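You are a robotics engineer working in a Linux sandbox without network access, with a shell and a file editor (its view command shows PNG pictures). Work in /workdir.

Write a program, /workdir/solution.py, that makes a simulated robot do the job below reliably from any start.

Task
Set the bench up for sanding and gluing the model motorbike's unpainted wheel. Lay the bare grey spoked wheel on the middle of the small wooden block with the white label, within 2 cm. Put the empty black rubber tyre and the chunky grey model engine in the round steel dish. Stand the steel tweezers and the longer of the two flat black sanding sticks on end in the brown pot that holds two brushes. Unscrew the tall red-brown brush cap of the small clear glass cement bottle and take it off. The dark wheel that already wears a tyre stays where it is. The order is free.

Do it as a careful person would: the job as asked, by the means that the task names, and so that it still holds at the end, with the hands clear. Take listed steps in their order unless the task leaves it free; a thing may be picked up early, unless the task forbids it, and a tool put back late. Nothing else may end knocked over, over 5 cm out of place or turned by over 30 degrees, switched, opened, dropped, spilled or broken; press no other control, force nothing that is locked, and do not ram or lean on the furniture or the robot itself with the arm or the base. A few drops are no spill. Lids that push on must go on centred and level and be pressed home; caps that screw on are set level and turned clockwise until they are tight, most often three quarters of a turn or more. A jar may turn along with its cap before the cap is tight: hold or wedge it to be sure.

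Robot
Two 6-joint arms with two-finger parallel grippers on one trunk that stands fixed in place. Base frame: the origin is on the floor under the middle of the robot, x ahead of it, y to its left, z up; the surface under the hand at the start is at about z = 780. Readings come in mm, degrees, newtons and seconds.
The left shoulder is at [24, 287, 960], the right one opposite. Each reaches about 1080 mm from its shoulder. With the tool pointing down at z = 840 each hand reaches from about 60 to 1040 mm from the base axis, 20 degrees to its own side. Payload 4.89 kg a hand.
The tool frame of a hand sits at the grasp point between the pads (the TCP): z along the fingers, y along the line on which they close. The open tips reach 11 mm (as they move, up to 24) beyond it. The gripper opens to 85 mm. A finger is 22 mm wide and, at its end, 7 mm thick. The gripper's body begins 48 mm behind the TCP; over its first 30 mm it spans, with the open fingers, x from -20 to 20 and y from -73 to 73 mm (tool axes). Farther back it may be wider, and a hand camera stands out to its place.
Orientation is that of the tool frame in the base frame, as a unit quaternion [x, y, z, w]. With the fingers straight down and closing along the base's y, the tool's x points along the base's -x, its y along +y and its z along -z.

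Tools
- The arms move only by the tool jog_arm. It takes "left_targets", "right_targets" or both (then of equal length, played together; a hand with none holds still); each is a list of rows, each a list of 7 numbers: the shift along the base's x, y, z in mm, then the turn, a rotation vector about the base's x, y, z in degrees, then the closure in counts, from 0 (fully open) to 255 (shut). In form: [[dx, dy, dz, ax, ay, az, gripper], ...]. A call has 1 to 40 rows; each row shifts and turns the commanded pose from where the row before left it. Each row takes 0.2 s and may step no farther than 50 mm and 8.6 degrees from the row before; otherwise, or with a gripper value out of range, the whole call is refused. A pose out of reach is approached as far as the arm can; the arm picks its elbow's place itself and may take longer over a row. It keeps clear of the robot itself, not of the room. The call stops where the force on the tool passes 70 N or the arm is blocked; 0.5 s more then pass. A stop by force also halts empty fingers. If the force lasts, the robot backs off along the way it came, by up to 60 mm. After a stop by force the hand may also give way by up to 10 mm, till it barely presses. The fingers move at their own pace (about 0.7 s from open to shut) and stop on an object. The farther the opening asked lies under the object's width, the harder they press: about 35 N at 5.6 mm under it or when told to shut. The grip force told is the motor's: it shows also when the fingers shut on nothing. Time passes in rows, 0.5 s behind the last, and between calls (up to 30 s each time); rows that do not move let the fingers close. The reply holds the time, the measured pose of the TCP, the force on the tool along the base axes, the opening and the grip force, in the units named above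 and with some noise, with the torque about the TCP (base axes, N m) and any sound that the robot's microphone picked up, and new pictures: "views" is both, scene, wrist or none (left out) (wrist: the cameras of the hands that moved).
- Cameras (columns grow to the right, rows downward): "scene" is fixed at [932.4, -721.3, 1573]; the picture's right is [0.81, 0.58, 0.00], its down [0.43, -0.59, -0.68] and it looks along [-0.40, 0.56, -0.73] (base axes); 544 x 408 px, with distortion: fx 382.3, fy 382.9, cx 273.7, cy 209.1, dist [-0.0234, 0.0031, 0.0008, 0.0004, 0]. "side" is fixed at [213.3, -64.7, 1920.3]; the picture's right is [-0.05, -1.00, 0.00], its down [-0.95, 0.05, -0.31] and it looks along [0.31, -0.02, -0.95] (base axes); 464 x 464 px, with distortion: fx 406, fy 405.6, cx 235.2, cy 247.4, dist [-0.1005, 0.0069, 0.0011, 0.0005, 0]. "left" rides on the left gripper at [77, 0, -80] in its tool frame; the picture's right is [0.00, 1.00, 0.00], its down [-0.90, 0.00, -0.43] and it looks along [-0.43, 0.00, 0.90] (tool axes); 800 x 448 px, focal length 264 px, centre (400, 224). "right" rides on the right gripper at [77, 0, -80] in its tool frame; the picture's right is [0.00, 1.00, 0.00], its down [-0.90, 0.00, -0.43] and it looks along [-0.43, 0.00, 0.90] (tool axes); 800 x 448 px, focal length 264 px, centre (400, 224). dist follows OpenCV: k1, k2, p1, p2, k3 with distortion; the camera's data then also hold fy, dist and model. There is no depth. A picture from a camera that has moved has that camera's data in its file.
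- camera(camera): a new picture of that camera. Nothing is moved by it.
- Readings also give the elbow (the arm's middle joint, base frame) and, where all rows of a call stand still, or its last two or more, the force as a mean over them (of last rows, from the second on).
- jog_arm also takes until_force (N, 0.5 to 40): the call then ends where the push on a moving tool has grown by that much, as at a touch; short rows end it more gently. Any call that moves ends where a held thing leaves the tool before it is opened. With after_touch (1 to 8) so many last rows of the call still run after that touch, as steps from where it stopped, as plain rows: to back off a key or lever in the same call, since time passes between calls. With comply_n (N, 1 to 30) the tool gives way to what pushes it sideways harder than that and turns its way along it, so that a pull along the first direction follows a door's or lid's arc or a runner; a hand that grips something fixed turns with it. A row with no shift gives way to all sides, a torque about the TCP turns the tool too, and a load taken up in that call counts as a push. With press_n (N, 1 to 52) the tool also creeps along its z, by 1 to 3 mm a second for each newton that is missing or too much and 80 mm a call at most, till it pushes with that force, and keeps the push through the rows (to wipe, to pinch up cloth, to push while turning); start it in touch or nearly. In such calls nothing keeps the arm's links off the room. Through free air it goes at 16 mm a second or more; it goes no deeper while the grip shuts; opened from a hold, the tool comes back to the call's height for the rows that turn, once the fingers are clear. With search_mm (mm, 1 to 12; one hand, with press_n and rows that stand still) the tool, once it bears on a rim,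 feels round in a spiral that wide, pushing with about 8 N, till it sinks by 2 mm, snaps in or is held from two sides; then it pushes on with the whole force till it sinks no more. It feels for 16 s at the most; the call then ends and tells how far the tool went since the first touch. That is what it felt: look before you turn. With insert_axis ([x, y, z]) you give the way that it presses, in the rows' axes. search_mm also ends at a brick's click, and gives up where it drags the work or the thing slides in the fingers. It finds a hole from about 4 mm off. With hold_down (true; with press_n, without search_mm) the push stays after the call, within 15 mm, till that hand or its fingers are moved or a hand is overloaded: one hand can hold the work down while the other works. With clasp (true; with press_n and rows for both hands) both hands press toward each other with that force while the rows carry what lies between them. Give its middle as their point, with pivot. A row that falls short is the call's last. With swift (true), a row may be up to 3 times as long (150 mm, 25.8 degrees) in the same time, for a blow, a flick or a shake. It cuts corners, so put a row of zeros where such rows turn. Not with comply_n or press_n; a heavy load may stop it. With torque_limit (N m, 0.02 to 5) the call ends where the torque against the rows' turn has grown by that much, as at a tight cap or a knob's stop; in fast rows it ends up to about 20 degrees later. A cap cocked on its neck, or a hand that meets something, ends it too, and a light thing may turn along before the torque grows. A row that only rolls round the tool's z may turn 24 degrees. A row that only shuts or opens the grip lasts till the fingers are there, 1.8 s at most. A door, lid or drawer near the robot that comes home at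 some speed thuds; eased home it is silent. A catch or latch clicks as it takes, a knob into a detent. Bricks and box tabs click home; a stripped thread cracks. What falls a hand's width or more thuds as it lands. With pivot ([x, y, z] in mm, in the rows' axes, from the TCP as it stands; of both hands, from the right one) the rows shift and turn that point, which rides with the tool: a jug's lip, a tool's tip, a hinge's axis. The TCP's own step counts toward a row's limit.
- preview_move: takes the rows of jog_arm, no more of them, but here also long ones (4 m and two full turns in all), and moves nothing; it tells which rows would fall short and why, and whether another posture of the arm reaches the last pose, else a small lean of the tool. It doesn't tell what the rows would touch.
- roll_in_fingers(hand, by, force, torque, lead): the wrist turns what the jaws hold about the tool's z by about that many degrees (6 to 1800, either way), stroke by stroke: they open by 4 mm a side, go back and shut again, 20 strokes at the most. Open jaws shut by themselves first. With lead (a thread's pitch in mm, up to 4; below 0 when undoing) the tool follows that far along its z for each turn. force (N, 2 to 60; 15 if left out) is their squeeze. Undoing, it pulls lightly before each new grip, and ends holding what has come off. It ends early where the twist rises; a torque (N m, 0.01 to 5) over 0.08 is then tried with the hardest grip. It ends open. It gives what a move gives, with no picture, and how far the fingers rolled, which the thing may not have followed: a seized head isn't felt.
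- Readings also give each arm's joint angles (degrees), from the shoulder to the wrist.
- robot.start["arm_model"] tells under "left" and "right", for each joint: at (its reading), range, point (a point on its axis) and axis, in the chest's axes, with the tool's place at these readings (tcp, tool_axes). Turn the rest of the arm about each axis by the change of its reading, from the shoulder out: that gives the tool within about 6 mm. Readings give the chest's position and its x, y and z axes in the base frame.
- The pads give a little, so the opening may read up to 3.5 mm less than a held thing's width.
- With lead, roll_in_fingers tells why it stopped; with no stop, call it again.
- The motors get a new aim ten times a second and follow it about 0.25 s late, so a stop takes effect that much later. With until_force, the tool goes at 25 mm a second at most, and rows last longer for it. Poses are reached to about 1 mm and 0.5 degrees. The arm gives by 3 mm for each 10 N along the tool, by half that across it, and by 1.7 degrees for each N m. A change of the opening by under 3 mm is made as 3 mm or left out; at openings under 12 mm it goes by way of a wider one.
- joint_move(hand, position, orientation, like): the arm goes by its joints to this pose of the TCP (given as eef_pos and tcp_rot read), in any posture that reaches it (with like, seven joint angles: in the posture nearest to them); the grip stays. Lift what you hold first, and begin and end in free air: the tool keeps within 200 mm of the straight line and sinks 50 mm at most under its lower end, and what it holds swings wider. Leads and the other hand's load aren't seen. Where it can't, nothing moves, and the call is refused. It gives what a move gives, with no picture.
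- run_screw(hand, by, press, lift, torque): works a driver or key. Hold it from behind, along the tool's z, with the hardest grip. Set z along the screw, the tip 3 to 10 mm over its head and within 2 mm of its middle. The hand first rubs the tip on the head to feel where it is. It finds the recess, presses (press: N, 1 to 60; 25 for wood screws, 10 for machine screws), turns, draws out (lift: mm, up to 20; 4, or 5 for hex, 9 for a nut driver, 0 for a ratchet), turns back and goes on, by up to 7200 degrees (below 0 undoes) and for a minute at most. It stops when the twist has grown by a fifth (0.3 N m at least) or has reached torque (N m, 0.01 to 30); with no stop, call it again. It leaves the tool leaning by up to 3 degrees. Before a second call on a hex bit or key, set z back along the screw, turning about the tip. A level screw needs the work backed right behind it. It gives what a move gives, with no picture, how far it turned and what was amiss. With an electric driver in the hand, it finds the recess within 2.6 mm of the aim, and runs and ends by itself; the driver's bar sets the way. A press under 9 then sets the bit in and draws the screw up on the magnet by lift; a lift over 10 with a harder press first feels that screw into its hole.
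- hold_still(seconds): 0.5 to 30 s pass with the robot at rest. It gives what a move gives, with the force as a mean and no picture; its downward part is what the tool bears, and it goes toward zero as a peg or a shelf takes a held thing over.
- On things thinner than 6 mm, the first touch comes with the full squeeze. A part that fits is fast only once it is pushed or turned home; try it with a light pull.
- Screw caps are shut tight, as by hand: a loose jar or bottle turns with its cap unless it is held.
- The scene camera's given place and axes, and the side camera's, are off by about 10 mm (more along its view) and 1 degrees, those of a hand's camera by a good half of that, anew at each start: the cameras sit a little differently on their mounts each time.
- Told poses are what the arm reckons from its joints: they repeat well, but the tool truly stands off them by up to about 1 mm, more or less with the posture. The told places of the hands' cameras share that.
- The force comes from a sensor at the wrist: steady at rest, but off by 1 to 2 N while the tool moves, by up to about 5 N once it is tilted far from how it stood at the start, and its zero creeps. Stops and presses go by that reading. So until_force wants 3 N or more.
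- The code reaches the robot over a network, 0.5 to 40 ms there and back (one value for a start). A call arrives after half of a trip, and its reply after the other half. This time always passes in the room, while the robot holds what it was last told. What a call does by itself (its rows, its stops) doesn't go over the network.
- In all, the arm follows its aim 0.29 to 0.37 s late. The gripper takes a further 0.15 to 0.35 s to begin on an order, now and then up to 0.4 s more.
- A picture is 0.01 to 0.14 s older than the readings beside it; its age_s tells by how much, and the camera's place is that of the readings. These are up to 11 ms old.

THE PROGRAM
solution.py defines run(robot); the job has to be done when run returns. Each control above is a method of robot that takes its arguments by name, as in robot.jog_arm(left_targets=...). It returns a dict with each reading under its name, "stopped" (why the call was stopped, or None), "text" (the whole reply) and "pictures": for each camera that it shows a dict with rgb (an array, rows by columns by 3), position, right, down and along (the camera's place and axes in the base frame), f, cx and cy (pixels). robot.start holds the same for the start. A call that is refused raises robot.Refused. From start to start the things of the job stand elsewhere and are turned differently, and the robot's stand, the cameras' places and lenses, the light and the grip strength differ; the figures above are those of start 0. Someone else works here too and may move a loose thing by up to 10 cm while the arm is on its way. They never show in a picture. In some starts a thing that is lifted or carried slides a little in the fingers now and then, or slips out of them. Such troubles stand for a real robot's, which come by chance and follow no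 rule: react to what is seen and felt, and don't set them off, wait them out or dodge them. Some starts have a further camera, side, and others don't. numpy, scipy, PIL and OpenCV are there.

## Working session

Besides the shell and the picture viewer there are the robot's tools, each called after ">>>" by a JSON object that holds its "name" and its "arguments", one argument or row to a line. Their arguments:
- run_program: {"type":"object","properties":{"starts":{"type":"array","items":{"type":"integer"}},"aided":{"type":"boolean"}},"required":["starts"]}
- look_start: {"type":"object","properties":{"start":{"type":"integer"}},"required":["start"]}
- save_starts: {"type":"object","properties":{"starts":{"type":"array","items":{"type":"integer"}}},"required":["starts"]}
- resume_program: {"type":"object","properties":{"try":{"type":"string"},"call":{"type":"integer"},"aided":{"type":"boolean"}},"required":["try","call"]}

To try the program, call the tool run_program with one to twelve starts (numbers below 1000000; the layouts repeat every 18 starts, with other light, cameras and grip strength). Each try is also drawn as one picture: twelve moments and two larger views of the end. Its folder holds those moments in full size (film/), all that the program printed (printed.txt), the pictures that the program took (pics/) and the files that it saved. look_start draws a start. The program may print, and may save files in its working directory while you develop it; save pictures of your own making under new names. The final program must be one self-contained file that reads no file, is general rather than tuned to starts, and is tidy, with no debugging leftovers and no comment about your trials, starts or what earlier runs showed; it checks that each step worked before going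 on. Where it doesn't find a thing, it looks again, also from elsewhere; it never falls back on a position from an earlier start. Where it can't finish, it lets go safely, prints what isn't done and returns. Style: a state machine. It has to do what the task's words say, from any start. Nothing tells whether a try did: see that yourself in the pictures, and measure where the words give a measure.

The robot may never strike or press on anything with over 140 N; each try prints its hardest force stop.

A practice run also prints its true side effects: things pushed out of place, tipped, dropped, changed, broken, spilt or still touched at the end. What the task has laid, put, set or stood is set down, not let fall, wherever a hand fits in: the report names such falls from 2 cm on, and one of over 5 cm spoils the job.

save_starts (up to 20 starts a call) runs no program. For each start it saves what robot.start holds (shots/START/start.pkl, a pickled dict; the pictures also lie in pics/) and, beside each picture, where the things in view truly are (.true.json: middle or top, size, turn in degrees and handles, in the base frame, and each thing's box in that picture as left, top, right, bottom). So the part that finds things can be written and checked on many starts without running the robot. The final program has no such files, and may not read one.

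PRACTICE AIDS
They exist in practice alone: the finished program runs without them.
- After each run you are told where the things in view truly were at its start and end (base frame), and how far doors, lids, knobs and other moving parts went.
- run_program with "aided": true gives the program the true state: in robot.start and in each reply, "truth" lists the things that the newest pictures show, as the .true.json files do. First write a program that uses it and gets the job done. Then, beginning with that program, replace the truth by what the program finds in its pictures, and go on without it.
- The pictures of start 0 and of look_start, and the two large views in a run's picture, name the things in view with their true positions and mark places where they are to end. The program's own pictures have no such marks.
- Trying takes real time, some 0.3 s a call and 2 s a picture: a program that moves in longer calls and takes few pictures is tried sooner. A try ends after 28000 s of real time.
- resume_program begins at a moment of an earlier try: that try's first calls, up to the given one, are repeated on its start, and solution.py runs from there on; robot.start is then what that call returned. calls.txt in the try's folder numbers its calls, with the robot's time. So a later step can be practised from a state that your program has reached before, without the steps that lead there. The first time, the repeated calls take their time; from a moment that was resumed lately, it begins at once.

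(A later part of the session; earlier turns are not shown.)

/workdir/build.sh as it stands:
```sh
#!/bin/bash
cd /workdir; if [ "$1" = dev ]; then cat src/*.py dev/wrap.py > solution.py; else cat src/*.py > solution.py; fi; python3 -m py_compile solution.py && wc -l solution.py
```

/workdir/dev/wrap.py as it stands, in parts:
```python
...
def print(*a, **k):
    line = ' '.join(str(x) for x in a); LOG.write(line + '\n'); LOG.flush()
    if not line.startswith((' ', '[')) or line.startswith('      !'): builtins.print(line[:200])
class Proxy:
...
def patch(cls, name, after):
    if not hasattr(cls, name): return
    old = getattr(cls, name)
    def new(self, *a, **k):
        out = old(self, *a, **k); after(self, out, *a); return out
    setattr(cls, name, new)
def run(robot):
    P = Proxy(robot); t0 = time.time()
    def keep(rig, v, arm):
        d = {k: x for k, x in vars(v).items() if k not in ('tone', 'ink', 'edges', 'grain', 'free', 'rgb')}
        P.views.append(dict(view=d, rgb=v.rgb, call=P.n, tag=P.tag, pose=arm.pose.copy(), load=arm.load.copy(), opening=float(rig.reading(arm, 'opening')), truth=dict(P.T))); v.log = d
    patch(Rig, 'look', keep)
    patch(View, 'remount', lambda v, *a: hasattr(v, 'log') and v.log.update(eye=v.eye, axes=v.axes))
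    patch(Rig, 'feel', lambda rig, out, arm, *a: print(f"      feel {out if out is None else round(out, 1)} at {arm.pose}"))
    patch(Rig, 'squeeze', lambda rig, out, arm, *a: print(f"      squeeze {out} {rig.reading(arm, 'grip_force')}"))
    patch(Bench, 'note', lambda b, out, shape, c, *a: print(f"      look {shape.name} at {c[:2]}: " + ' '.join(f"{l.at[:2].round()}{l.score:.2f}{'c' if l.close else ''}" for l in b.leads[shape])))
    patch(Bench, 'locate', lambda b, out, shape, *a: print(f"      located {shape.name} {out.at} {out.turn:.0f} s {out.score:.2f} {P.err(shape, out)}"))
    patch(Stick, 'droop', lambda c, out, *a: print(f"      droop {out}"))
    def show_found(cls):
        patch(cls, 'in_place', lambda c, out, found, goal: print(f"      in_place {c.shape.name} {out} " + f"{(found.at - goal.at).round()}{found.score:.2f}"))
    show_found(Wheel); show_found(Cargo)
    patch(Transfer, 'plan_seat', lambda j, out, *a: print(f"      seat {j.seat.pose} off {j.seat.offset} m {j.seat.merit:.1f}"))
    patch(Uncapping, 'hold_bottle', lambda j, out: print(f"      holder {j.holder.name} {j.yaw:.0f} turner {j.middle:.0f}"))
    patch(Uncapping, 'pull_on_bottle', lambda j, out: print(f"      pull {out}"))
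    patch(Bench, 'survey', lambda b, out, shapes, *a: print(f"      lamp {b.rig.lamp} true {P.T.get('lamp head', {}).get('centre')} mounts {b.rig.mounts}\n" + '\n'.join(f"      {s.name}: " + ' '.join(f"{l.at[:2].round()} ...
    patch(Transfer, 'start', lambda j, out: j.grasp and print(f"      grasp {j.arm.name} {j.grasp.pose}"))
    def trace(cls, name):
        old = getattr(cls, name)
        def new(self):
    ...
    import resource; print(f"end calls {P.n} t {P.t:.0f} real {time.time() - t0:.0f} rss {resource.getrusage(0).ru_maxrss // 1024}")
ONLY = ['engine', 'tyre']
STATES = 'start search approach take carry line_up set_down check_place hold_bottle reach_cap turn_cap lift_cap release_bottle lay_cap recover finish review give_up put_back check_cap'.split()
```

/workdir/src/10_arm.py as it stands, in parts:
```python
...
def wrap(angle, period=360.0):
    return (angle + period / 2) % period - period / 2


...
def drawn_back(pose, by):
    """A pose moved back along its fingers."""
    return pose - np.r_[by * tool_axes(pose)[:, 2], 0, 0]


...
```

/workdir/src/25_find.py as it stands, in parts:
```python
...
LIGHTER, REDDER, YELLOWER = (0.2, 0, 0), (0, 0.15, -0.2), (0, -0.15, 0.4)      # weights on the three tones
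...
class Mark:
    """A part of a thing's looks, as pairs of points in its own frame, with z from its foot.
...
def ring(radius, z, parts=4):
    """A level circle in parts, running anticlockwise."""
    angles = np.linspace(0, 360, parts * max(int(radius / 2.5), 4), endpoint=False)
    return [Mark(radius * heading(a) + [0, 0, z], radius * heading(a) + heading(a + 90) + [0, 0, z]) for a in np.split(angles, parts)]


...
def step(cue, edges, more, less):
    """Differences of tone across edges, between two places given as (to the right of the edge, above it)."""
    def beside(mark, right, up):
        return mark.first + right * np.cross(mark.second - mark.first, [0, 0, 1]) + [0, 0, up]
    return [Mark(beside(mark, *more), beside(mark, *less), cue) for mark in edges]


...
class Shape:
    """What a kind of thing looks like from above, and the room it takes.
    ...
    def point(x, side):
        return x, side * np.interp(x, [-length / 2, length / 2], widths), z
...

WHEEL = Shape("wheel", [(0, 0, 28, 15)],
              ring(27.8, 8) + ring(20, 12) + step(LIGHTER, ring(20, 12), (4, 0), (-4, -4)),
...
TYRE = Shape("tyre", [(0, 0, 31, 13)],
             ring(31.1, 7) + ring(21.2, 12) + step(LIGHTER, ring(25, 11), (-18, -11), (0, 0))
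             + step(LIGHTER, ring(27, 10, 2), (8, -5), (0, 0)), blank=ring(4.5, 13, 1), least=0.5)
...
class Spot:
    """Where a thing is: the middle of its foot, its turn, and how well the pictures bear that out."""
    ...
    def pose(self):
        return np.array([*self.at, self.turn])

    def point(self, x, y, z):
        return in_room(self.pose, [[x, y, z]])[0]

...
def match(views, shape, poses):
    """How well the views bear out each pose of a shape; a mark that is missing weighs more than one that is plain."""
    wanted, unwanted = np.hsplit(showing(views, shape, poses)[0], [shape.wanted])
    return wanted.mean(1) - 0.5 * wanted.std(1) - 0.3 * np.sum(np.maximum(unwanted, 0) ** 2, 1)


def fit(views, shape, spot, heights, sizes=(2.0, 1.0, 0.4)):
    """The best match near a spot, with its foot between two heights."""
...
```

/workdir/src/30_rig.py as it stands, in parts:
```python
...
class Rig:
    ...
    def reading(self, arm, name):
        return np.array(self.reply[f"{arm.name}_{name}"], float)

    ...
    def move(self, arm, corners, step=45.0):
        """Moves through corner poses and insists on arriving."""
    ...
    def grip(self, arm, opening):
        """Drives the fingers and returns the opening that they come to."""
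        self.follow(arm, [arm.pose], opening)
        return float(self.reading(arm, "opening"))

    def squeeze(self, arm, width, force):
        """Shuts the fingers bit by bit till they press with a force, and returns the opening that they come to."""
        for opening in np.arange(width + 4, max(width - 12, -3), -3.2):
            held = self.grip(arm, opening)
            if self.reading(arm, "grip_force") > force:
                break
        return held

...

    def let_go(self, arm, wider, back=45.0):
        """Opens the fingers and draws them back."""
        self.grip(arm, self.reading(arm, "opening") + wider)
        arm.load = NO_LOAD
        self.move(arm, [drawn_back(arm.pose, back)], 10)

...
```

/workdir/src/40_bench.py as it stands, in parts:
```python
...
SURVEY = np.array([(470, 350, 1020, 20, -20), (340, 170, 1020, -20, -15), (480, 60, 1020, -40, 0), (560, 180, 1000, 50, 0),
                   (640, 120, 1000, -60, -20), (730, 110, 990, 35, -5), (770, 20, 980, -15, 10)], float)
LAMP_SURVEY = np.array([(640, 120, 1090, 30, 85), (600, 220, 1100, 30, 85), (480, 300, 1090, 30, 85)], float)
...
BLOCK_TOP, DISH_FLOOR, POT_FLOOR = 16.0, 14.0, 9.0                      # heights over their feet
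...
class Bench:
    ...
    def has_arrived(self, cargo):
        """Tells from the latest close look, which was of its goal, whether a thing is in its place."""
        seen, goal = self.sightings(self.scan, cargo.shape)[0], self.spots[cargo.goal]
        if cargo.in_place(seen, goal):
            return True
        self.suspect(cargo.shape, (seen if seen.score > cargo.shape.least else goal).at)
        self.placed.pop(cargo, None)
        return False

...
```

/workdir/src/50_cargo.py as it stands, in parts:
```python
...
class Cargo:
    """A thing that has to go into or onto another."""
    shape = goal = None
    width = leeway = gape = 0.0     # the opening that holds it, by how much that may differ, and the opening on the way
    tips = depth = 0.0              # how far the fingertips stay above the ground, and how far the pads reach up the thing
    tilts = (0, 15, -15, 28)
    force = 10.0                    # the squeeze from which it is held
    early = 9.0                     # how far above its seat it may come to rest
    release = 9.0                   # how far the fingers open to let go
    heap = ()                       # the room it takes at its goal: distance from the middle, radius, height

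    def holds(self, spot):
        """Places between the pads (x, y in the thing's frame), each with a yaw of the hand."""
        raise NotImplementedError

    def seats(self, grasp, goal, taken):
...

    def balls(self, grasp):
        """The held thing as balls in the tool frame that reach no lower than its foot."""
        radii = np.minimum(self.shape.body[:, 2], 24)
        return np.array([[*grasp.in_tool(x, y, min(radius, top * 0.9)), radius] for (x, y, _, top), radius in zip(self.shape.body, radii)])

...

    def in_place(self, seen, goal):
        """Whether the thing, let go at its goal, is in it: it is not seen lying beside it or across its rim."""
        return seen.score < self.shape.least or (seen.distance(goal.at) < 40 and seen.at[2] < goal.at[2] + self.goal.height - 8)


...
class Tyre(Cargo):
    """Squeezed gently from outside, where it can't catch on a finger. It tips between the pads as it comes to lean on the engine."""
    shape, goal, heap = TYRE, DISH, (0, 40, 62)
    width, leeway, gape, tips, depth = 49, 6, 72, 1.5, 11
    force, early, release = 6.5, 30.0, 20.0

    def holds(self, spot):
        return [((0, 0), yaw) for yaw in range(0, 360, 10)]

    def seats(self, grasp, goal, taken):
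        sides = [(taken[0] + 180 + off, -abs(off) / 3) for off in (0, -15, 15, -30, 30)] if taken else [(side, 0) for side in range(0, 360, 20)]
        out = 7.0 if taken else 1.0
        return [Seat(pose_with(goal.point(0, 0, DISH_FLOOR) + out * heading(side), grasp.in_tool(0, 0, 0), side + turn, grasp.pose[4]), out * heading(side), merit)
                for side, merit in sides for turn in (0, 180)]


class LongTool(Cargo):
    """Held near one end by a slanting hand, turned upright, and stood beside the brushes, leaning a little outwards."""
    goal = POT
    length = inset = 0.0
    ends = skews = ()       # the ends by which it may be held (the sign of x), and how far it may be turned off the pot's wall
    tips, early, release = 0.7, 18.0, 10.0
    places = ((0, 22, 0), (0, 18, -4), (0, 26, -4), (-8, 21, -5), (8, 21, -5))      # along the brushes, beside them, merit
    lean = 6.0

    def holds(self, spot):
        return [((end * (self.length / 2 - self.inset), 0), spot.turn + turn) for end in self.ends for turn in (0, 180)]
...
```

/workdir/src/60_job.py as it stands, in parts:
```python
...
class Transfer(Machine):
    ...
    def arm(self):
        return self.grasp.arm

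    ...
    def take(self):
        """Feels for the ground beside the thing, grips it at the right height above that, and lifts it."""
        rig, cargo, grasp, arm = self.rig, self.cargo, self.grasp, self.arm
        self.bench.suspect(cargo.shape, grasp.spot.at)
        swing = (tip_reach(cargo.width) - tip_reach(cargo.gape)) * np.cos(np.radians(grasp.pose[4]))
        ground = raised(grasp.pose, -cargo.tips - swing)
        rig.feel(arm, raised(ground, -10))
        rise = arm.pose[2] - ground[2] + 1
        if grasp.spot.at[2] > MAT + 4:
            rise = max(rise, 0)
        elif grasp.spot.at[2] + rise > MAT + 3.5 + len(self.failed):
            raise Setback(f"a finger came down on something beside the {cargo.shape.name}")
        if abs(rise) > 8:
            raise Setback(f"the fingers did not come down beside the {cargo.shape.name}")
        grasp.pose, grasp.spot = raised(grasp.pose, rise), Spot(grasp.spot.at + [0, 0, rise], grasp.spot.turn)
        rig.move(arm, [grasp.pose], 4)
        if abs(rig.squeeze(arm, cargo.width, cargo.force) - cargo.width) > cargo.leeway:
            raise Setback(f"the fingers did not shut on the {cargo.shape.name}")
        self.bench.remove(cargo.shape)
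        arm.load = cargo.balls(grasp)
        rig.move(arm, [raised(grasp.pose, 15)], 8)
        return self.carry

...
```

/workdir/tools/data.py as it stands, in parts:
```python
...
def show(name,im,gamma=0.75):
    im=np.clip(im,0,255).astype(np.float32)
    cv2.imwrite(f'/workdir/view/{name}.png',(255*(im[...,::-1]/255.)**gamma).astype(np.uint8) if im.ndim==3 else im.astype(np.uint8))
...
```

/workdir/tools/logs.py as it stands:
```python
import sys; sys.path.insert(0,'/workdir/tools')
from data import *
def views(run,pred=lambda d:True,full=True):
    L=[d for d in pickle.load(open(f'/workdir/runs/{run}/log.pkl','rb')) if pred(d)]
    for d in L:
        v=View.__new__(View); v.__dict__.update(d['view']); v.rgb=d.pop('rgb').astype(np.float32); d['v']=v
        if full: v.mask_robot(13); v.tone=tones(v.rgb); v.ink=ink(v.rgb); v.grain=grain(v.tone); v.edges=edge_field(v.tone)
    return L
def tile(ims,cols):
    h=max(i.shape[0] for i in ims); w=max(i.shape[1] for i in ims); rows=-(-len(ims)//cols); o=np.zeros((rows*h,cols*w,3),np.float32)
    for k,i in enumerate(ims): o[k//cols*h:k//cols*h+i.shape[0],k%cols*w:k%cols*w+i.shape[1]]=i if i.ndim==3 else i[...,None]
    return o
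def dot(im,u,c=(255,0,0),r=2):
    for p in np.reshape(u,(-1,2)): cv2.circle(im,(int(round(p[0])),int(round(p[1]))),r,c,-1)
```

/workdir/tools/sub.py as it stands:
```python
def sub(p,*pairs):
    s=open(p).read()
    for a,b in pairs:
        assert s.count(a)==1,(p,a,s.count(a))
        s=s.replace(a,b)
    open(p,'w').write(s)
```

>>> {"name": "run_program", "arguments": {
  "starts": [103,108,109],
  "aided": true
}}

```text
start 103: the program ran to its end; ended at 187 s after 160 calls; force stops 0; side effects: none; picture: runs/023_start103/film.png
truly, at the start (base frame, mm): grey spoked wheel middle [871.0, 200.0, 791.0], turned -82.0 degrees; wooden display base middle [545.0, 427.0, 789.0], turned 20.0 degrees; black rubber tyre middle [886.0, 322.0, 790.0]; dish top [399.0, 127.0, 794.0], turned -51.0 degrees; grey model engine middle [783.0, 216.0, 796.0], turned 26.0 degrees; steel tweezers middle [745.0, 107.0, 788.0], turned 117.0 degrees; brush pot middle [377.0, -154.0, 822.0], turned -167.0 degrees; broad sanding stick middle [902.0, -100.0, 785.0], turned -154.0 degrees; glass cement bottle middle [929.0, 12.0, 806.0], turned -94.0 degrees; timer dial middle [675.0, -185.0, 828.0], turned to 0.0 degrees (shut 0.0, open 355.0); green paint brush middle [363.0, -168.0, 848.0], turned -77.0 degrees; white paint brush middle [358.0, -147.0, 848.0], turned -77.0 degrees; kitchen timer middle [675.0, -185.0, 797.0], turned -90.0 degrees; right mouse button middle [756.0, -85.0, 810.0], turned to -0.0 degrees (shut 0.0, open 2.0); black computer mouse middle [730.0, -69.0, 801.0], turned -87.0 degrees; left mouse button middle [753.0, -50.0, 810.0], turned to -0.0 degrees (shut 0.0, open 2.0)
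truly, at the end (base frame, mm): grey spoked wheel middle [871.0, 200.0, 791.0], turned -82.0 degrees; wooden display base middle [545.0, 427.0, 789.0], turned 20.0 degrees; black rubber tyre middle [398.0, 118.0, 813.0]; dish top [399.0, 127.0, 794.0], turned -51.0 degrees; grey model engine middle [406.0, 143.0, 807.0], turned -28.0 degrees; brush pot middle [377.0, -154.0, 822.0], turned -167.0 degrees; broad sanding stick middle [902.0, -100.0, 785.0], turned -154.0 degrees; glass cement bottle middle [929.0, 12.0, 806.0], turned -94.0 degrees; wooden stirrer middle [657.0, 755.0, 781.0], turned -88.0 degrees
truly, parts that move: timer dial turns from 0 (shut) to 355 (open) degrees: 0 at the start, 0 to 0 on the way, 0 at the end; right mouse button turns from 0 (shut) to 2 (open) degrees: -0 at the start, -0 to -0 on the way, -0 at the end; left mouse button turns from 0 (shut) to 2 (open) degrees: -0 at the start, -0 to -0 on the way, -0 at the end; lamp head turns from -25 (shut) to 45 (open) degrees: 0 at the start, 0 to 0 on the way, 0 at the end; tweezer leg turns from 0 (shut) to 6 (open) degrees: -0 at the start, -0 to -0 on the way, -0 at the end; scroll wheel turns from 0 (shut) to 360 (open) degrees: 0 at the start, 0 to 0 on the way, 0 at the end; nipper handle turns from 0 (shut) to 18 (open) degrees: -0 at the start, -0 to -0 on the way, -0 at the end
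Not done: the wheel is not at the wooden block; the tweezers is not at the brush pot; the sanding stick is not at the brush pot; the cap is not off the bottle
end calls 160 t 187 real 413 rss 570

start 108: the program ran to its end; ended at 183 s after 161 calls; force stops 0; side effects: none; picture: runs/023_start108/film.png
truly, at the start (base frame, mm): grey spoked wheel middle [750.0, 96.0, 791.0], turned -97.0 degrees; wooden display base middle [403.0, 269.0, 789.0], turned 118.0 degrees; black rubber tyre middle [887.0, 172.0, 790.0]; dish top [504.0, 10.0, 794.0], turned -150.0 degrees; grey model engine middle [880.0, -68.0, 796.0], turned 93.0 degrees; steel tweezers middle [646.0, 59.0, 785.0], turned 85.0 degrees; brush pot middle [369.0, -353.0, 822.0], turned 3.0 degrees; broad sanding stick middle [902.0, -250.0, 785.0], turned -154.0 degrees; glass cement bottle middle [929.0, -138.0, 806.0], turned -94.0 degrees; timer dial middle [675.0, -335.0, 828.0], turned to 0.0 degrees (shut 0.0, open 355.0); steel parts dish middle [504.0, 10.0, 801.0], turned -150.0 degrees; tweezer leg middle [652.0, 51.0, 785.0], turned to -0.0 degrees (shut 0.0, open 6.0); kitchen timer middle [675.0, -335.0, 797.0], turned -90.0 degrees; right mouse button middle [756.0, -235.0, 810.0], turned to -0.0 degrees (shut 0.0, open 2.0); left mouse button middle [753.0, -201.0, 810.0], turned to -0.0 degrees (shut 0.0, open 2.0); black computer mouse middle [730.0, -219.0, 801.0], turned -87.0 degrees
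truly, at the end (base frame, mm): grey spoked wheel middle [750.0, 96.0, 791.0], turned -97.0 degrees; wooden display base middle [403.0, 269.0, 789.0], turned 118.0 degrees; black rubber tyre middle [515.0, 3.0, 814.0]; dish top [504.0, 10.0, 794.0], turned -150.0 degrees; grey model engine middle [494.0, 15.0, 807.0], turned 44.0 degrees; steel tweezers middle [646.0, 59.0, 785.0], turned 85.0 degrees; brush pot middle [369.0, -353.0, 822.0], turned 3.0 degrees; broad sanding stick middle [902.0, -250.0, 785.0], turned -154.0 degrees; glass cement bottle middle [929.0, -138.0, 806.0], turned -94.0 degrees; white paint brush middle [386.0, -363.0, 848.0], turned 93.0 degrees; green paint brush middle [385.0, -341.0, 848.0], turned 94.0 degrees; wooden stirrer middle [657.0, 605.0, 781.0], turned -88.0 degrees
truly, parts that move: timer dial turns from 0 (shut) to 355 (open) degrees: 0 at the start, 0 to 0 on the way, 0 at the end; tweezer leg turns from 0 (shut) to 6 (open) degrees: -0 at the start, -0 to -0 on the way, -0 at the end; right mouse button turns from 0 (shut) to 2 (open) degrees: -0 at the start, -0 to -0 on the way, -0 at the end; left mouse button turns from 0 (shut) to 2 (open) degrees: -0 at the start, -0 to -0 on the way, -0 at the end; lamp head turns from -25 (shut) to 45 (open) degrees: 0 at the start, 0 to 0 on the way, 0 at the end; scroll wheel turns from 0 (shut) to 360 (open) degrees: 0 at the start, 0 to 0 on the way, 0 at the end; nipper handle turns from 0 (shut) to 18 (open) degrees: -0 at the start, -0 to -0 on the way, -0 at the end
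      ! call 90: stopped in row 1 (right hand): the held thing left the tool; the commanded pose is now the measured one
Not done: the wheel is not at the wooden block; the tweezers is not at the brush pot; the sanding stick is not at the brush pot; the cap is not off the bottle
end calls 161 t 183 real 432 rss 567

start 109: the program ran to its end; ended at 195 s after 161 calls; force stops 0; side effects: none; picture: runs/023_start109/film.png
truly, at the start (base frame, mm): grey spoked wheel middle [571.0, 105.0, 791.0], turned -141.0 degrees; wooden display base middle [426.0, 330.0, 789.0], turned 98.0 degrees; black rubber tyre middle [737.0, 172.0, 790.0]; dish top [259.0, 68.0, 794.0], turned -68.0 degrees; grey model engine middle [589.0, -30.0, 796.0], turned -48.0 degrees; steel tweezers middle [486.0, 8.0, 785.0], turned 52.0 degrees; brush pot middle [220.0, -187.0, 822.0], turned -155.0 degrees; broad sanding stick middle [752.0, -250.0, 785.0], turned -154.0 degrees; glass cement bottle middle [779.0, -138.0, 806.0], turned -94.0 degrees; lamp head middle [690.0, 468.0, 1173.0], turned to 0.0 degrees (shut -25.0, open 45.0); timer dial middle [525.0, -335.0, 828.0], turned to 0.0 degrees (shut 0.0, open 355.0); narrow sprue middle [648.0, 257.0, 787.0], turned -90.0 degrees; kitchen timer middle [525.0, -335.0, 797.0], turned -90.0 degrees; right mouse button middle [606.0, -235.0, 810.0], turned to -0.0 degrees (shut 0.0, open 2.0); left mouse button middle [603.0, -200.0, 810.0], turned to -0.0 degrees (shut 0.0, open 2.0); black computer mouse middle [580.0, -219.0, 801.0], turned -87.0 degrees
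truly, at the end (base frame, mm): grey spoked wheel middle [571.0, 105.0, 791.0], turned -141.0 degrees; wooden display base middle [426.0, 330.0, 789.0], turned 98.0 degrees; black rubber tyre middle [246.0, 63.0, 814.0]; dish top [259.0, 68.0, 794.0], turned -68.0 degrees; grey model engine middle [268.0, 74.0, 807.0], turned -50.0 degrees; steel tweezers middle [486.0, 8.0, 785.0], turned 52.0 degrees; brush pot middle [220.0, -187.0, 822.0], turned -155.0 degrees; broad sanding stick middle [752.0, -250.0, 785.0], turned -154.0 degrees; glass cement bottle middle [779.0, -138.0, 806.0], turned -94.0 degrees; wooden stirrer middle [507.0, 605.0, 781.0], turned -88.0 degrees; yellow paint brush middle [542.0, 590.0, 782.0], turned -96.0 degrees; pencil middle [550.0, -575.0, 784.0], turned -2.0 degrees; blue paint brush middle [581.0, 615.0, 783.0], turned -85.0 degrees; magnifying glass middle [600.0, -700.0, 789.0], turned -20.0 degrees; red paint brush middle [616.0, 605.0, 782.0], turned -92.0 degrees; lamp head middle [690.0, 468.0, 1173.0], turned to 0.0 degrees (shut -25.0, open 45.0)
truly, parts that move: lamp head turns from -25 (shut) to 45 (open) degrees: 0 at the start, 0 to 0 on the way, 0 at the end; timer dial turns from 0 (shut) to 355 (open) degrees: 0 at the start, 0 to 0 on the way, 0 at the end; right mouse button turns from 0 (shut) to 2 (open) degrees: -0 at the start, -0 to -0 on the way, -0 at the end; left mouse button turns from 0 (shut) to 2 (open) degrees: -0 at the start, -0 to -0 on the way, -0 at the end; tweezer leg turns from 0 (shut) to 6 (open) degrees: -0 at the start, -0 to -0 on the way, -0 at the end; scroll wheel turns from 0 (shut) to 360 (open) degrees: 0 at the start, 0 to 0 on the way, 0 at the end; nipper handle turns from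 0 (shut) to 18 (open) degrees: -0 at the start, -0 to -0 on the way, -0 at the end
Not done: the wheel is not at the wooden block; the tweezers is not at the brush pot; the sanding stick is not at the brush pot; the cap is not off the bottle
end calls 161 t 195 real 411 rss 593
```

```bash
cd /workdir && for r in 103 108 109; do sed -n '/start:tyre/,/finish/p' runs/023_start$r/log.txt | grep -v "look\|located" | cut -c1-150 | head -28; echo; done; python3 - <<'E'
import sys; sys.path.insert(0,'tools')
from logs import *
ims=[]
for r in ('103','108','109'):
    L=views('023_start'+r,lambda d:d['tag'] in('approach:tyre','carry:tyre','check_place:tyre'),False)
    for d in L[:4]:
        ims.append(cv2.resize(d['v'].rgb[60:378,240:560],None,fx=1.25,fy=1.25))
show('a',tile(ims,4),0.7)
E
grep "survey" -A11 runs/023_start10[89]/log.txt | cut -c1-200
```

```text
[114 t134 r245] start:tyre
      grasp left [883.6 322.  808.8  10.   15. ]
[126 t144 r265] approach:tyre
[132 t150 r274] take:tyre
      feel 10.5 at [882.4 322.  802.2  10.   14.9]
      squeeze 46.2 7.0
      ~138 black rubber tyre [887. 322. 790.] -> [887. 323. 801.] yaw None->None
[138 t159 r326] carry:tyre
      seat [394.9 118.8 820.7  60.   15. ] off [-3.5 -6.1  0. ] m 8.0
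      ~140 black rubber tyre [887. 323. 800.] -> [423. 166. 857.] yaw None->None
      ~143 black rubber tyre [423. 167. 857.] -> [397. 122. 846.] yaw None->None
[143 t166 r366] line_up:tyre
[143 t166 r366] set_down:tyre
      ~144 black rubber tyre [397. 122. 846.] -> [399. 124. 820.] yaw None->None
      ~144 grey model engine [401. 140. 807.] -> [406. 143. 807.] yaw -31.0->-29.0
      feel 33.7 at [395.8 119.4 845.4  59.9  15. ]
      ~145 black rubber tyre [399. 124. 820.] -> [398. 118. 814.] yaw None->None
[146 t172 r390] check_place:tyre
      in_place tyre True [ -1. -15.  15.]0.32
[158 t180 r406] finish:

[112 t126 r237] start:tyre
      grasp left [883.  170.6 807.6  10.   15. ]
[126 t142 r262] approach:tyre
[132 t147 r270] take:tyre
      feel 11.4 at [883.3 170.5 801.9  10.2  14.9]
      squeeze 44.7 7.8
      ~139 black rubber tyre [888. 171. 790.] -> [887. 171. 801.] yaw None->None
[139 t159 r356] carry:tyre
      seat [507.6   8.1 820.1 -40.   15. ] off [ 5.4 -4.5  0. ] m 8.1
      ~141 black rubber tyre [887. 171. 801.] -> [539. -18. 857.] yaw None->None
      ~144 black rubber tyre [540. -18. 857.] -> [511.   6. 846.] yaw None->None
[144 t165 r390] line_up:tyre
[144 t165 r390] set_down:tyre
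      ~145 black rubber tyre [511.   6. 846.] -> [511.   6. 822.] yaw None->None
      feel 34.3 at [507.8   8.5 845.4 -40.   14.9]
      ~146 black rubber tyre [511.   6. 822.] -> [515.   3. 814.] yaw None->None
[147 t171 r408] check_place:tyre
      in_place tyre True [ 15. -11.  15.]0.25
[159 t177 r426] finish:

[114 t136 r247] start:tyre
      grasp left [ 737.1  172.5  804.5 -100.     0. ]
[126 t146 r268] approach:tyre
[132 t154 r278] take:tyre
      feel 12.7 at [ 737.5  172.9  800.  -100.3    0. ]
      squeeze 44.5 6.9
      ~139 black rubber tyre [736. 172. 790.] -> [737. 172. 801.] yaw None->None
[139 t166 r335] carry:tyre
      seat [ 254.2   63.9  817.  -140.     0. ] off [-5.4 -4.5  0. ] m 8.7
      ~141 black rubber tyre [737. 172. 801.] -> [236.  48. 846.] yaw None->None
      ~144 black rubber tyre [236.  48. 846.] -> [253.  63. 845.] yaw None->None
[144 t173 r370] line_up:tyre
[144 t173 r370] set_down:tyre
      ~145 black rubber tyre [253.  63. 845.] -> [254.  63. 824.] yaw None->None
      feel 36.4 at [ 254.6   63.3  844.4 -139.8   -0.3]
      ~146 black rubber tyre [254.  63. 824.] -> [246.  63. 814.] yaw None->None
[147 t179 r391] check_place:tyre
      in_place tyre True [-15.  -5.  16.]0.37
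[159 t187 r404] finish:

runs/023_start108/log.txt:[0 t0 r0] survey:
runs/023_start108/log.txt-      lamp [ 835.8  462.8 1163.8] true [840.0, 468.0, 1173.0] mounts {'left': array([ 0.7, -0.1,  0. , -0. , -0.5, -5.5]), 'right': array([-0.3,  0.5, -0.3,  2.5,  4.2, -4.3]
runs/023_start108/log.txt-      wheel: [750.  96.]0.58 [926.   7.]0.30 [934. -38.]0.24 [ 966. -144.]0.22 err [-0.4  0.4] turn 0
runs/023_start108/log.txt-      tyre: [888. 172.]0.73 [934.   6.]0.31 [821. 257.]0.24 [997.  -4.]0.22 err [ 1.  -0.4] turn 0
runs/023_start108/log.txt-      engine: [875. -59.]0.42 [926. -36.]0.35 [915.  10.]0.33 [878. 160.]0.33 err [-3.4  1.6] turn 2
runs/023_start108/log.txt-      tweezers: [650.  58.]0.63 [788. 237.]0.49 [ 836. -325.]0.47 [795. 282.]0.43 err [ 1.9 -1.2] turn -1
runs/023_start108/log.txt-      sanding stick: [ 903. -249.]0.49 [ 903. -269.]0.28 [ 824. -299.]0.20 [ 751. -250.]0.20 err [0.8 1.3] turn -1
runs/023_start108/log.txt-      cement bottle: [ 916. -132.]0.38 [ 930. -179.]0.18 [ 922. -204.]0.16 [452. 280.]0.15 err [-13.   6.] turn 0
runs/023_start108/log.txt-      wooden block: [403. 268.]0.75 [492. 316.]0.33 [1016.   15.]0.23 [ 748. -212.]0.14 err [-0.4 -1.3] turn 0
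runs/023_start108/log.txt-      steel dish: [504.   9.]0.58 [879. 259.]0.15 [ 369. -368.]0.14 [ 229. -140.]0.11 err [-0.4 -1.4] turn 0
runs/023_start108/log.txt-      brush pot: [ 368. -354.]0.51 [ 665. -297.]0.15 [ 243. -152.]0.12 [850. -32.]0.11 err [-0.6 -1. ] turn -1
runs/023_start108/log.txt-[55 t62 r112] start:engine
--
runs/023_start109/log.txt:[0 t0 r0] survey:
runs/023_start109/log.txt-      lamp [ 684.7  467.3 1166.8] true [690.0, 468.0, 1173.0] mounts {'left': array([ 0.5,  0.3, -0.4,  2.3,  3.6, -7.9]), 'right': array([ 0.2, -0.1, -0.2, -2. , -2.5, -4.3]
runs/023_start109/log.txt-      wheel: [571. 106.]0.66 [790. 301.]0.34 [780.   7.]0.33 [790. -39.]0.27 err [0.4 1. ] turn 0
runs/023_start109/log.txt-      tyre: [736. 172.]0.83 [789. 294.]0.41 [ 849. -214.]0.27 [911.  -6.]0.25 err [-1.  0.] turn 0
runs/023_start109/log.txt-      engine: [595. -33.]0.54 [ 852. -206.]0.44 [ 782. -452.]0.35 [904.  52.]0.34 err [-0.1  1.1] turn 1
runs/023_start109/log.txt-      tweezers: [488.   6.]0.63 [ 687. -327.]0.49 [ 886. -315.]0.46 [640. 240.]0.46 err [ 0.3 -1.2] turn 0
runs/023_start109/log.txt-      sanding stick: [ 751. -249.]0.48 [ 752. -268.]0.30 [542. 270.]0.29 [967. -18.]0.28 err [-1.2  0.7] turn -1
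runs/023_start109/log.txt-      cement bottle: [ 779. -138.]0.54 [ 763. -418.]0.53 [ 229. -206.]0.18 [ 208. -496.]0.17 err [-0.4  0. ] turn 0
runs/023_start109/log.txt-      wooden block: [426. 329.]0.81 [428. 317.]0.34 [527. 345.]0.32 [867.  10.]0.26 err [ 0.2 -1. ] turn 1
runs/023_start109/log.txt-      steel dish: [258.  69.]0.67 [ 902. -301.]0.20 [864. -80.]0.18 [748. 257.]0.17 err [-1.  1.] turn 0
runs/023_start109/log.txt-      brush pot: [ 218. -186.]0.48 [790. 365.]0.19 [782. 370.]0.17 [ 787. -282.]0.16 err [-1.7  0.9] turn 0
runs/023_start109/log.txt-[55 t62 r114] start:engine
```

View /workdir/view/a.png

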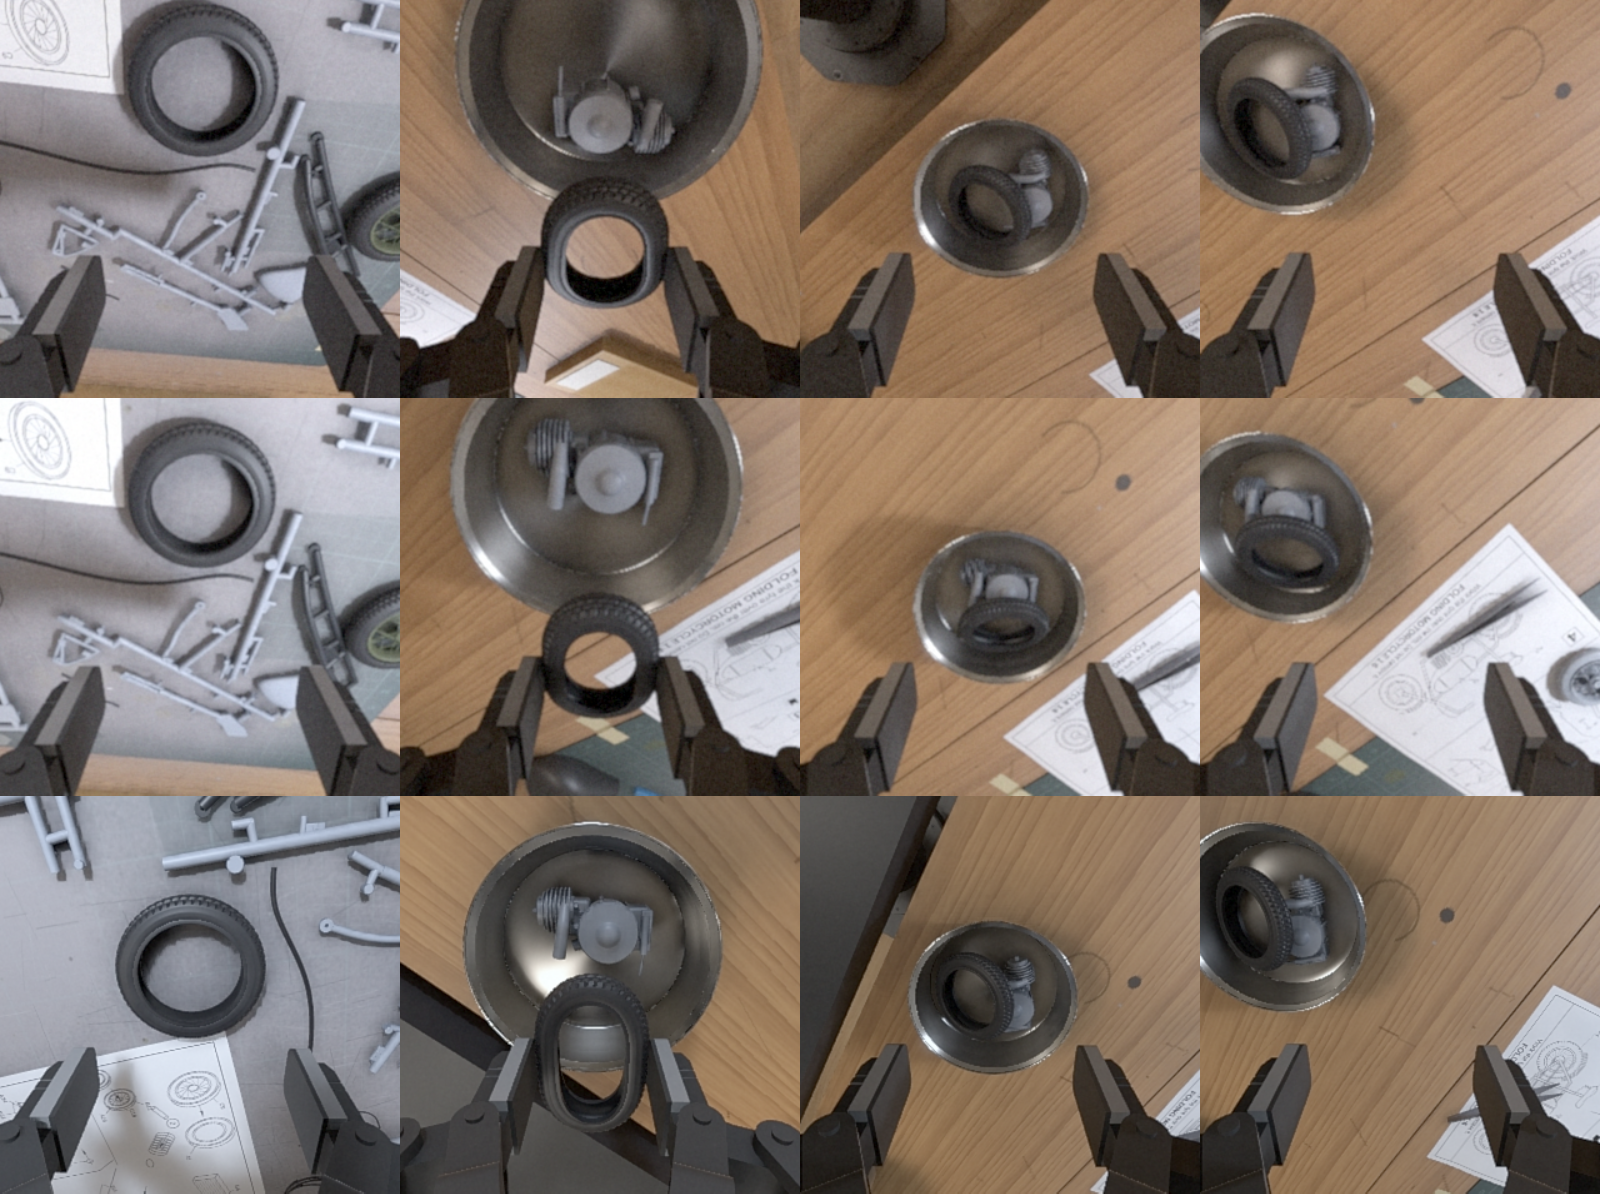

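```bash
cd /workdir && python3 - <<'E'
import sys; sys.path.insert(0,'tools')
from sub import sub
sub('src/50_cargo.py',
("    force = 10.0                    # the squeeze from which it is held\n",""),
("""    width, leeway, gape, tips, depth = 49, 6, 72, 1.5, 11
    force, early, release = 6.5, 30.0, 20.0
""","""    width, leeway, gape, tips, depth = 47, 4, 72, -1, 11
    early, release = 34.0, 21.0
"""),
("""        return [((0, 0), yaw) for yaw in range(0, 360, 10)]
""","""        return [((0, 0), yaw) for yaw in range(0, 360, 10)]

    def seize(self, rig, arm):
        \"\"\"The fingertips swing down as they squash it, so the hand rises between two grips.\"\"\"
        rig.grip(arm, self.width + 9)
        rig.move(arm, [drawn_back(arm.pose, 2.5)])
        rig.grip(arm, self.width)
"""),
('''    def balls(self, grasp):''','''    def seize(self, rig, arm):
        """Shuts the fingers bit by bit till they press lightly."""
        for opening in np.arange(self.width + 4, max(self.width - 12, -3), -3.2):
            rig.grip(arm, opening)
            if rig.reading(arm, "grip_force") > 10:
                break

    def balls(self, grasp):'''))
s=open('src/30_rig.py').read()
a=s.index('    def squeeze('); b=s.index('    def let_go')
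s=s[:a]+'''    def gripping(self, arm, width, leeway):
        """Whether the fingers press on something of a given width."""
        return abs(self.reading(arm, "opening") - width) <= leeway and self.reading(arm, "grip_force") > 2.5

    def holding(self, arm, width, leeway):
        """Whether a hand that has lifted a thing still has it."""
        return len(arm.load) > 0 and self.gripping(arm, width, leeway)

'''+s[b:]
open('src/30_rig.py','w').write(s)
sub('src/60_job.py',("""        if abs(rig.squeeze(arm, cargo.width, cargo.force) - cargo.width) > cargo.leeway:
""","""        cargo.seize(rig, arm)
        if not rig.gripping(arm, cargo.width, cargo.leeway):
"""))
sub('src/40_bench.py',("(770, 20, 980, -15, 10)], float)","(770, 20, 980, -15, 10),\n                   (800, 130, 985, -80, -10), (800, 60, 985, 80, -10)], float)"))
sub('dev/wrap.py',("""    patch(Rig, 'squeeze', lambda rig, out, arm, *a: print(f"      squeeze {out} {rig.reading(arm, 'grip_force')}"))""",
"""    for c in (Cargo, Tyre): patch(c, 'seize', lambda c, out, rig, arm: print(f"      squeeze {rig.reading(arm, 'opening')} {rig.reading(arm, 'grip_force')}"))"""))
E
cat > dev/t_lean.py <<'E'
import sys,os; sys.path.insert(0,'tools')
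from logs import *
np.set_printoptions(suppress=True,precision=1,linewidth=200)
def tipped(marks,angle,z):
    R=Rotation.from_rotvec([0,-angle,0],degrees=True)
    return [Mark(R.apply(m.first-[0,0,6.5])+[0,0,z],R.apply(m.second-[0,0,6.5])+[0,0,z],m.cue) for m in marks]
variants={'all':TYRE.outline,'rings':ring(31.1,7)+ring(21.2,12),'r+s':ring(31.1,7)+ring(21.2,12)+step(LIGHTER, ring(26, 12), (-18, -11), (0, 0))}
for run in sys.argv[1:]:
  for tag in ('check_place:engine','check_place:tyre'):
    L=views(run,lambda d:d['tag']==tag)[-4:]
    if not L: continue
    T=L[-1]['truth']; c=np.array(T['steel parts dish']['centre'][:2]) if 'steel parts dish' in T else np.array(T['dish']['top'][:2]); V=[d['v'] for d in L]; out=[]; t0=time.time()
    for name,marks in variants.items():
        best=[]
        for ang in (33,42):
            sh=Shape('t',[(0,0,31,13)],tipped(marks,ang,20),turns=range(0,360,20))
            poses=np.array([(c[0]+x,c[1]+y,794,t) for x in range(-16,17,4) for y in range(-16,17,4) for t in range(0,360,20)],float)
            p=poses[np.argsort(-match(V,sh,poses))[:3]]
            s=max((fit(V,sh,Spot(q[:3],q[3]),(790,800)) for q in p),key=lambda s:s.score); best.append(s)
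        out.append(name+' '+' '.join(f"{s.score:.2f}" for s in best))
    print(run,tag[12:].ljust(6),out,(s.at[:2]-c),np.array(T['black rubber tyre']['centre'])-[*c,0],f'{time.time()-t0:.0f}s',flush=True)
E
./build.sh dev; python3 dev/t_lean.py 023_start103 023_start108 023_start109 022_start103 022_start106 022_start101 020_start106 019_start107
```

```text
1832 solution.py
023_start103 engine ['all 0.24 0.26', 'rings 0.20 0.17', 'r+s 0.27 0.25'] [16.3  4.5] [487. 195. 790.] 1s
023_start103 tyre   ['all 0.58 0.39', 'rings 0.54 0.40', 'r+s 0.56 0.37'] [-1.3 -9.5] [ -1.  -9. 813.] 1s
023_start108 engine ['all 0.26 0.24', 'rings 0.22 0.18', 'r+s 0.28 0.27'] [-4.9 12. ] [383. 162. 790.] 1s
023_start108 tyre   ['all 0.39 0.35', 'rings 0.44 0.40', 'r+s 0.43 0.40'] [10.5 -7.5] [ 11.  -7. 814.] 1s
023_start109 engine ['all 0.23 0.22', 'rings 0.16 0.17', 'r+s 0.28 0.29'] [15.6  4.9] [478. 104. 790.] 1s
023_start109 tyre   ['all 0.47 0.39', 'rings 0.57 0.43', 'r+s 0.55 0.45'] [-13.   -4.2] [-13.  -5. 814.] 1s
022_start103 engine ['all 0.27 0.25', 'rings 0.18 0.17', 'r+s 0.27 0.25'] [13.7  7.3] [487. 195. 790.] 1s
022_start103 tyre   ['all 0.23 0.25', 'rings 0.17 0.17', 'r+s 0.26 0.25'] [16.7 14.8] [  0. -52. 911.] 1s
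022_start106 engine ['all 0.22 0.23', 'rings 0.19 0.17', 'r+s 0.29 0.26'] [ 0.3 12.5] [352.  93. 790.] 1s
022_start106 tyre   ['all 0.46 0.40', 'rings 0.53 0.36', 'r+s 0.46 0.37'] [-8.6 -8.1] [ -8.  -9. 814.] 1s
022_start101 engine ['all 0.27 0.23', 'rings 0.23 0.17', 'r+s 0.28 0.27'] [-15.4  -0. ] [490. 130. 790.] 1s
022_start101 tyre   ['all 0.34 0.26', 'rings 0.47 0.34', 'r+s 0.33 0.30'] [11.8 -8.6] [ 10.  -7. 813.] 1s
020_start106 engine ['all 0.21 0.27', 'rings 0.19 0.18', 'r+s 0.29 0.26'] [-0.4 15.8] [352.  93. 790.] 1s
020_start106 tyre   ['all 0.53 0.43', 'rings 0.57 0.41', 'r+s 0.52 0.45'] [ 2.5 -1.9] [  3.  -2. 815.] 1s
019_start107 engine ['all 0.22 0.19', 'rings 0.17 0.19', 'r+s 0.26 0.27'] [  3.4 -16.2] [451. 368. 790.] 1s
019_start107 tyre   ['all 0.41 0.37', 'rings 0.46 0.46', 'r+s 0.50 0.49'] [ 0.3 -7.7] [  0.  -9. 816.] 1s
```

```bash
cd /workdir && python3 - <<'E'
import sys; sys.path.insert(0,'tools')
from sub import sub
sub('src/25_find.py',('''WHEEL = Shape("wheel"''','''def leaning_tyre(angle):
    """The tyre with one side on the ground and the other propped up."""
    def tip(points):
        return Rotation.from_rotvec([0, -angle, 0], degrees=True).apply(points - [0, 0, 6.5]) + [0, 0, 6 + 26 * np.sin(np.radians(angle))]
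    return Shape("tyre", TYRE.body, [Mark(tip(mark.first), tip(mark.second)) for mark in TYRE.outline if not mark.cue],
                 turns=range(0, 360, 20), least=0.33)


WHEEL = Shape("wheel"'''))
sub('src/50_cargo.py',
("    def in_place(self, seen, goal):\n        \"\"\"Whether the thing, let go at its goal, is in it: it is not seen lying beside it or across its rim.\"\"\"",
 "    def in_place(self, seen, goal, views):\n        \"\"\"Whether the thing, let go at its goal, is in it: it is not seen lying beside it or across its rim.\"\"\""),
("    def in_place(self, seen, goal):\n        return seen.score > self","    def in_place(self, seen, goal, views):\n        return seen.score > self"),
("""                for side, merit in sides for turn in (0, 180)]
""","""                for side, merit in sides for turn in (0, 180)]

    def in_place(self, seen, goal, views):
        if seen.score > self.shape.least:
            return super().in_place(seen, goal, views)
        floor, shifts = goal.point(0, 0, DISH_FLOOR), range(-16, 17, 4)
        for shape in map(leaning_tyre, (33, 20, 48)):
            poses = np.array([[*(floor + [x, y, 0]), turn] for x, y, turn in itertools.product(shifts, shifts, shape.turns)])
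            spots = [Spot(pose[:3], pose[3]) for pose in poses[np.argsort(-match(views, shape, poses))[:3]]]
            if max(fit(views, shape, spot, floor[2] + np.array([-4, 8])).score for spot in spots) > shape.least:
                return True
        return False
"""))
sub('src/40_bench.py',("cargo.in_place(seen, goal)","cargo.in_place(seen, goal, self.scan.views)"))
sub('dev/wrap.py',("lambda c, out, found, goal: print","lambda c, out, found, goal, views: print"),("show_found(Wheel); show_found(Cargo)","show_found(Wheel); show_found(Cargo); show_found(Tyre)"),("ONLY = ['engine', 'tyre']","ONLY = []"))
E
./build.sh dev
```

```text
1851 solution.py
```

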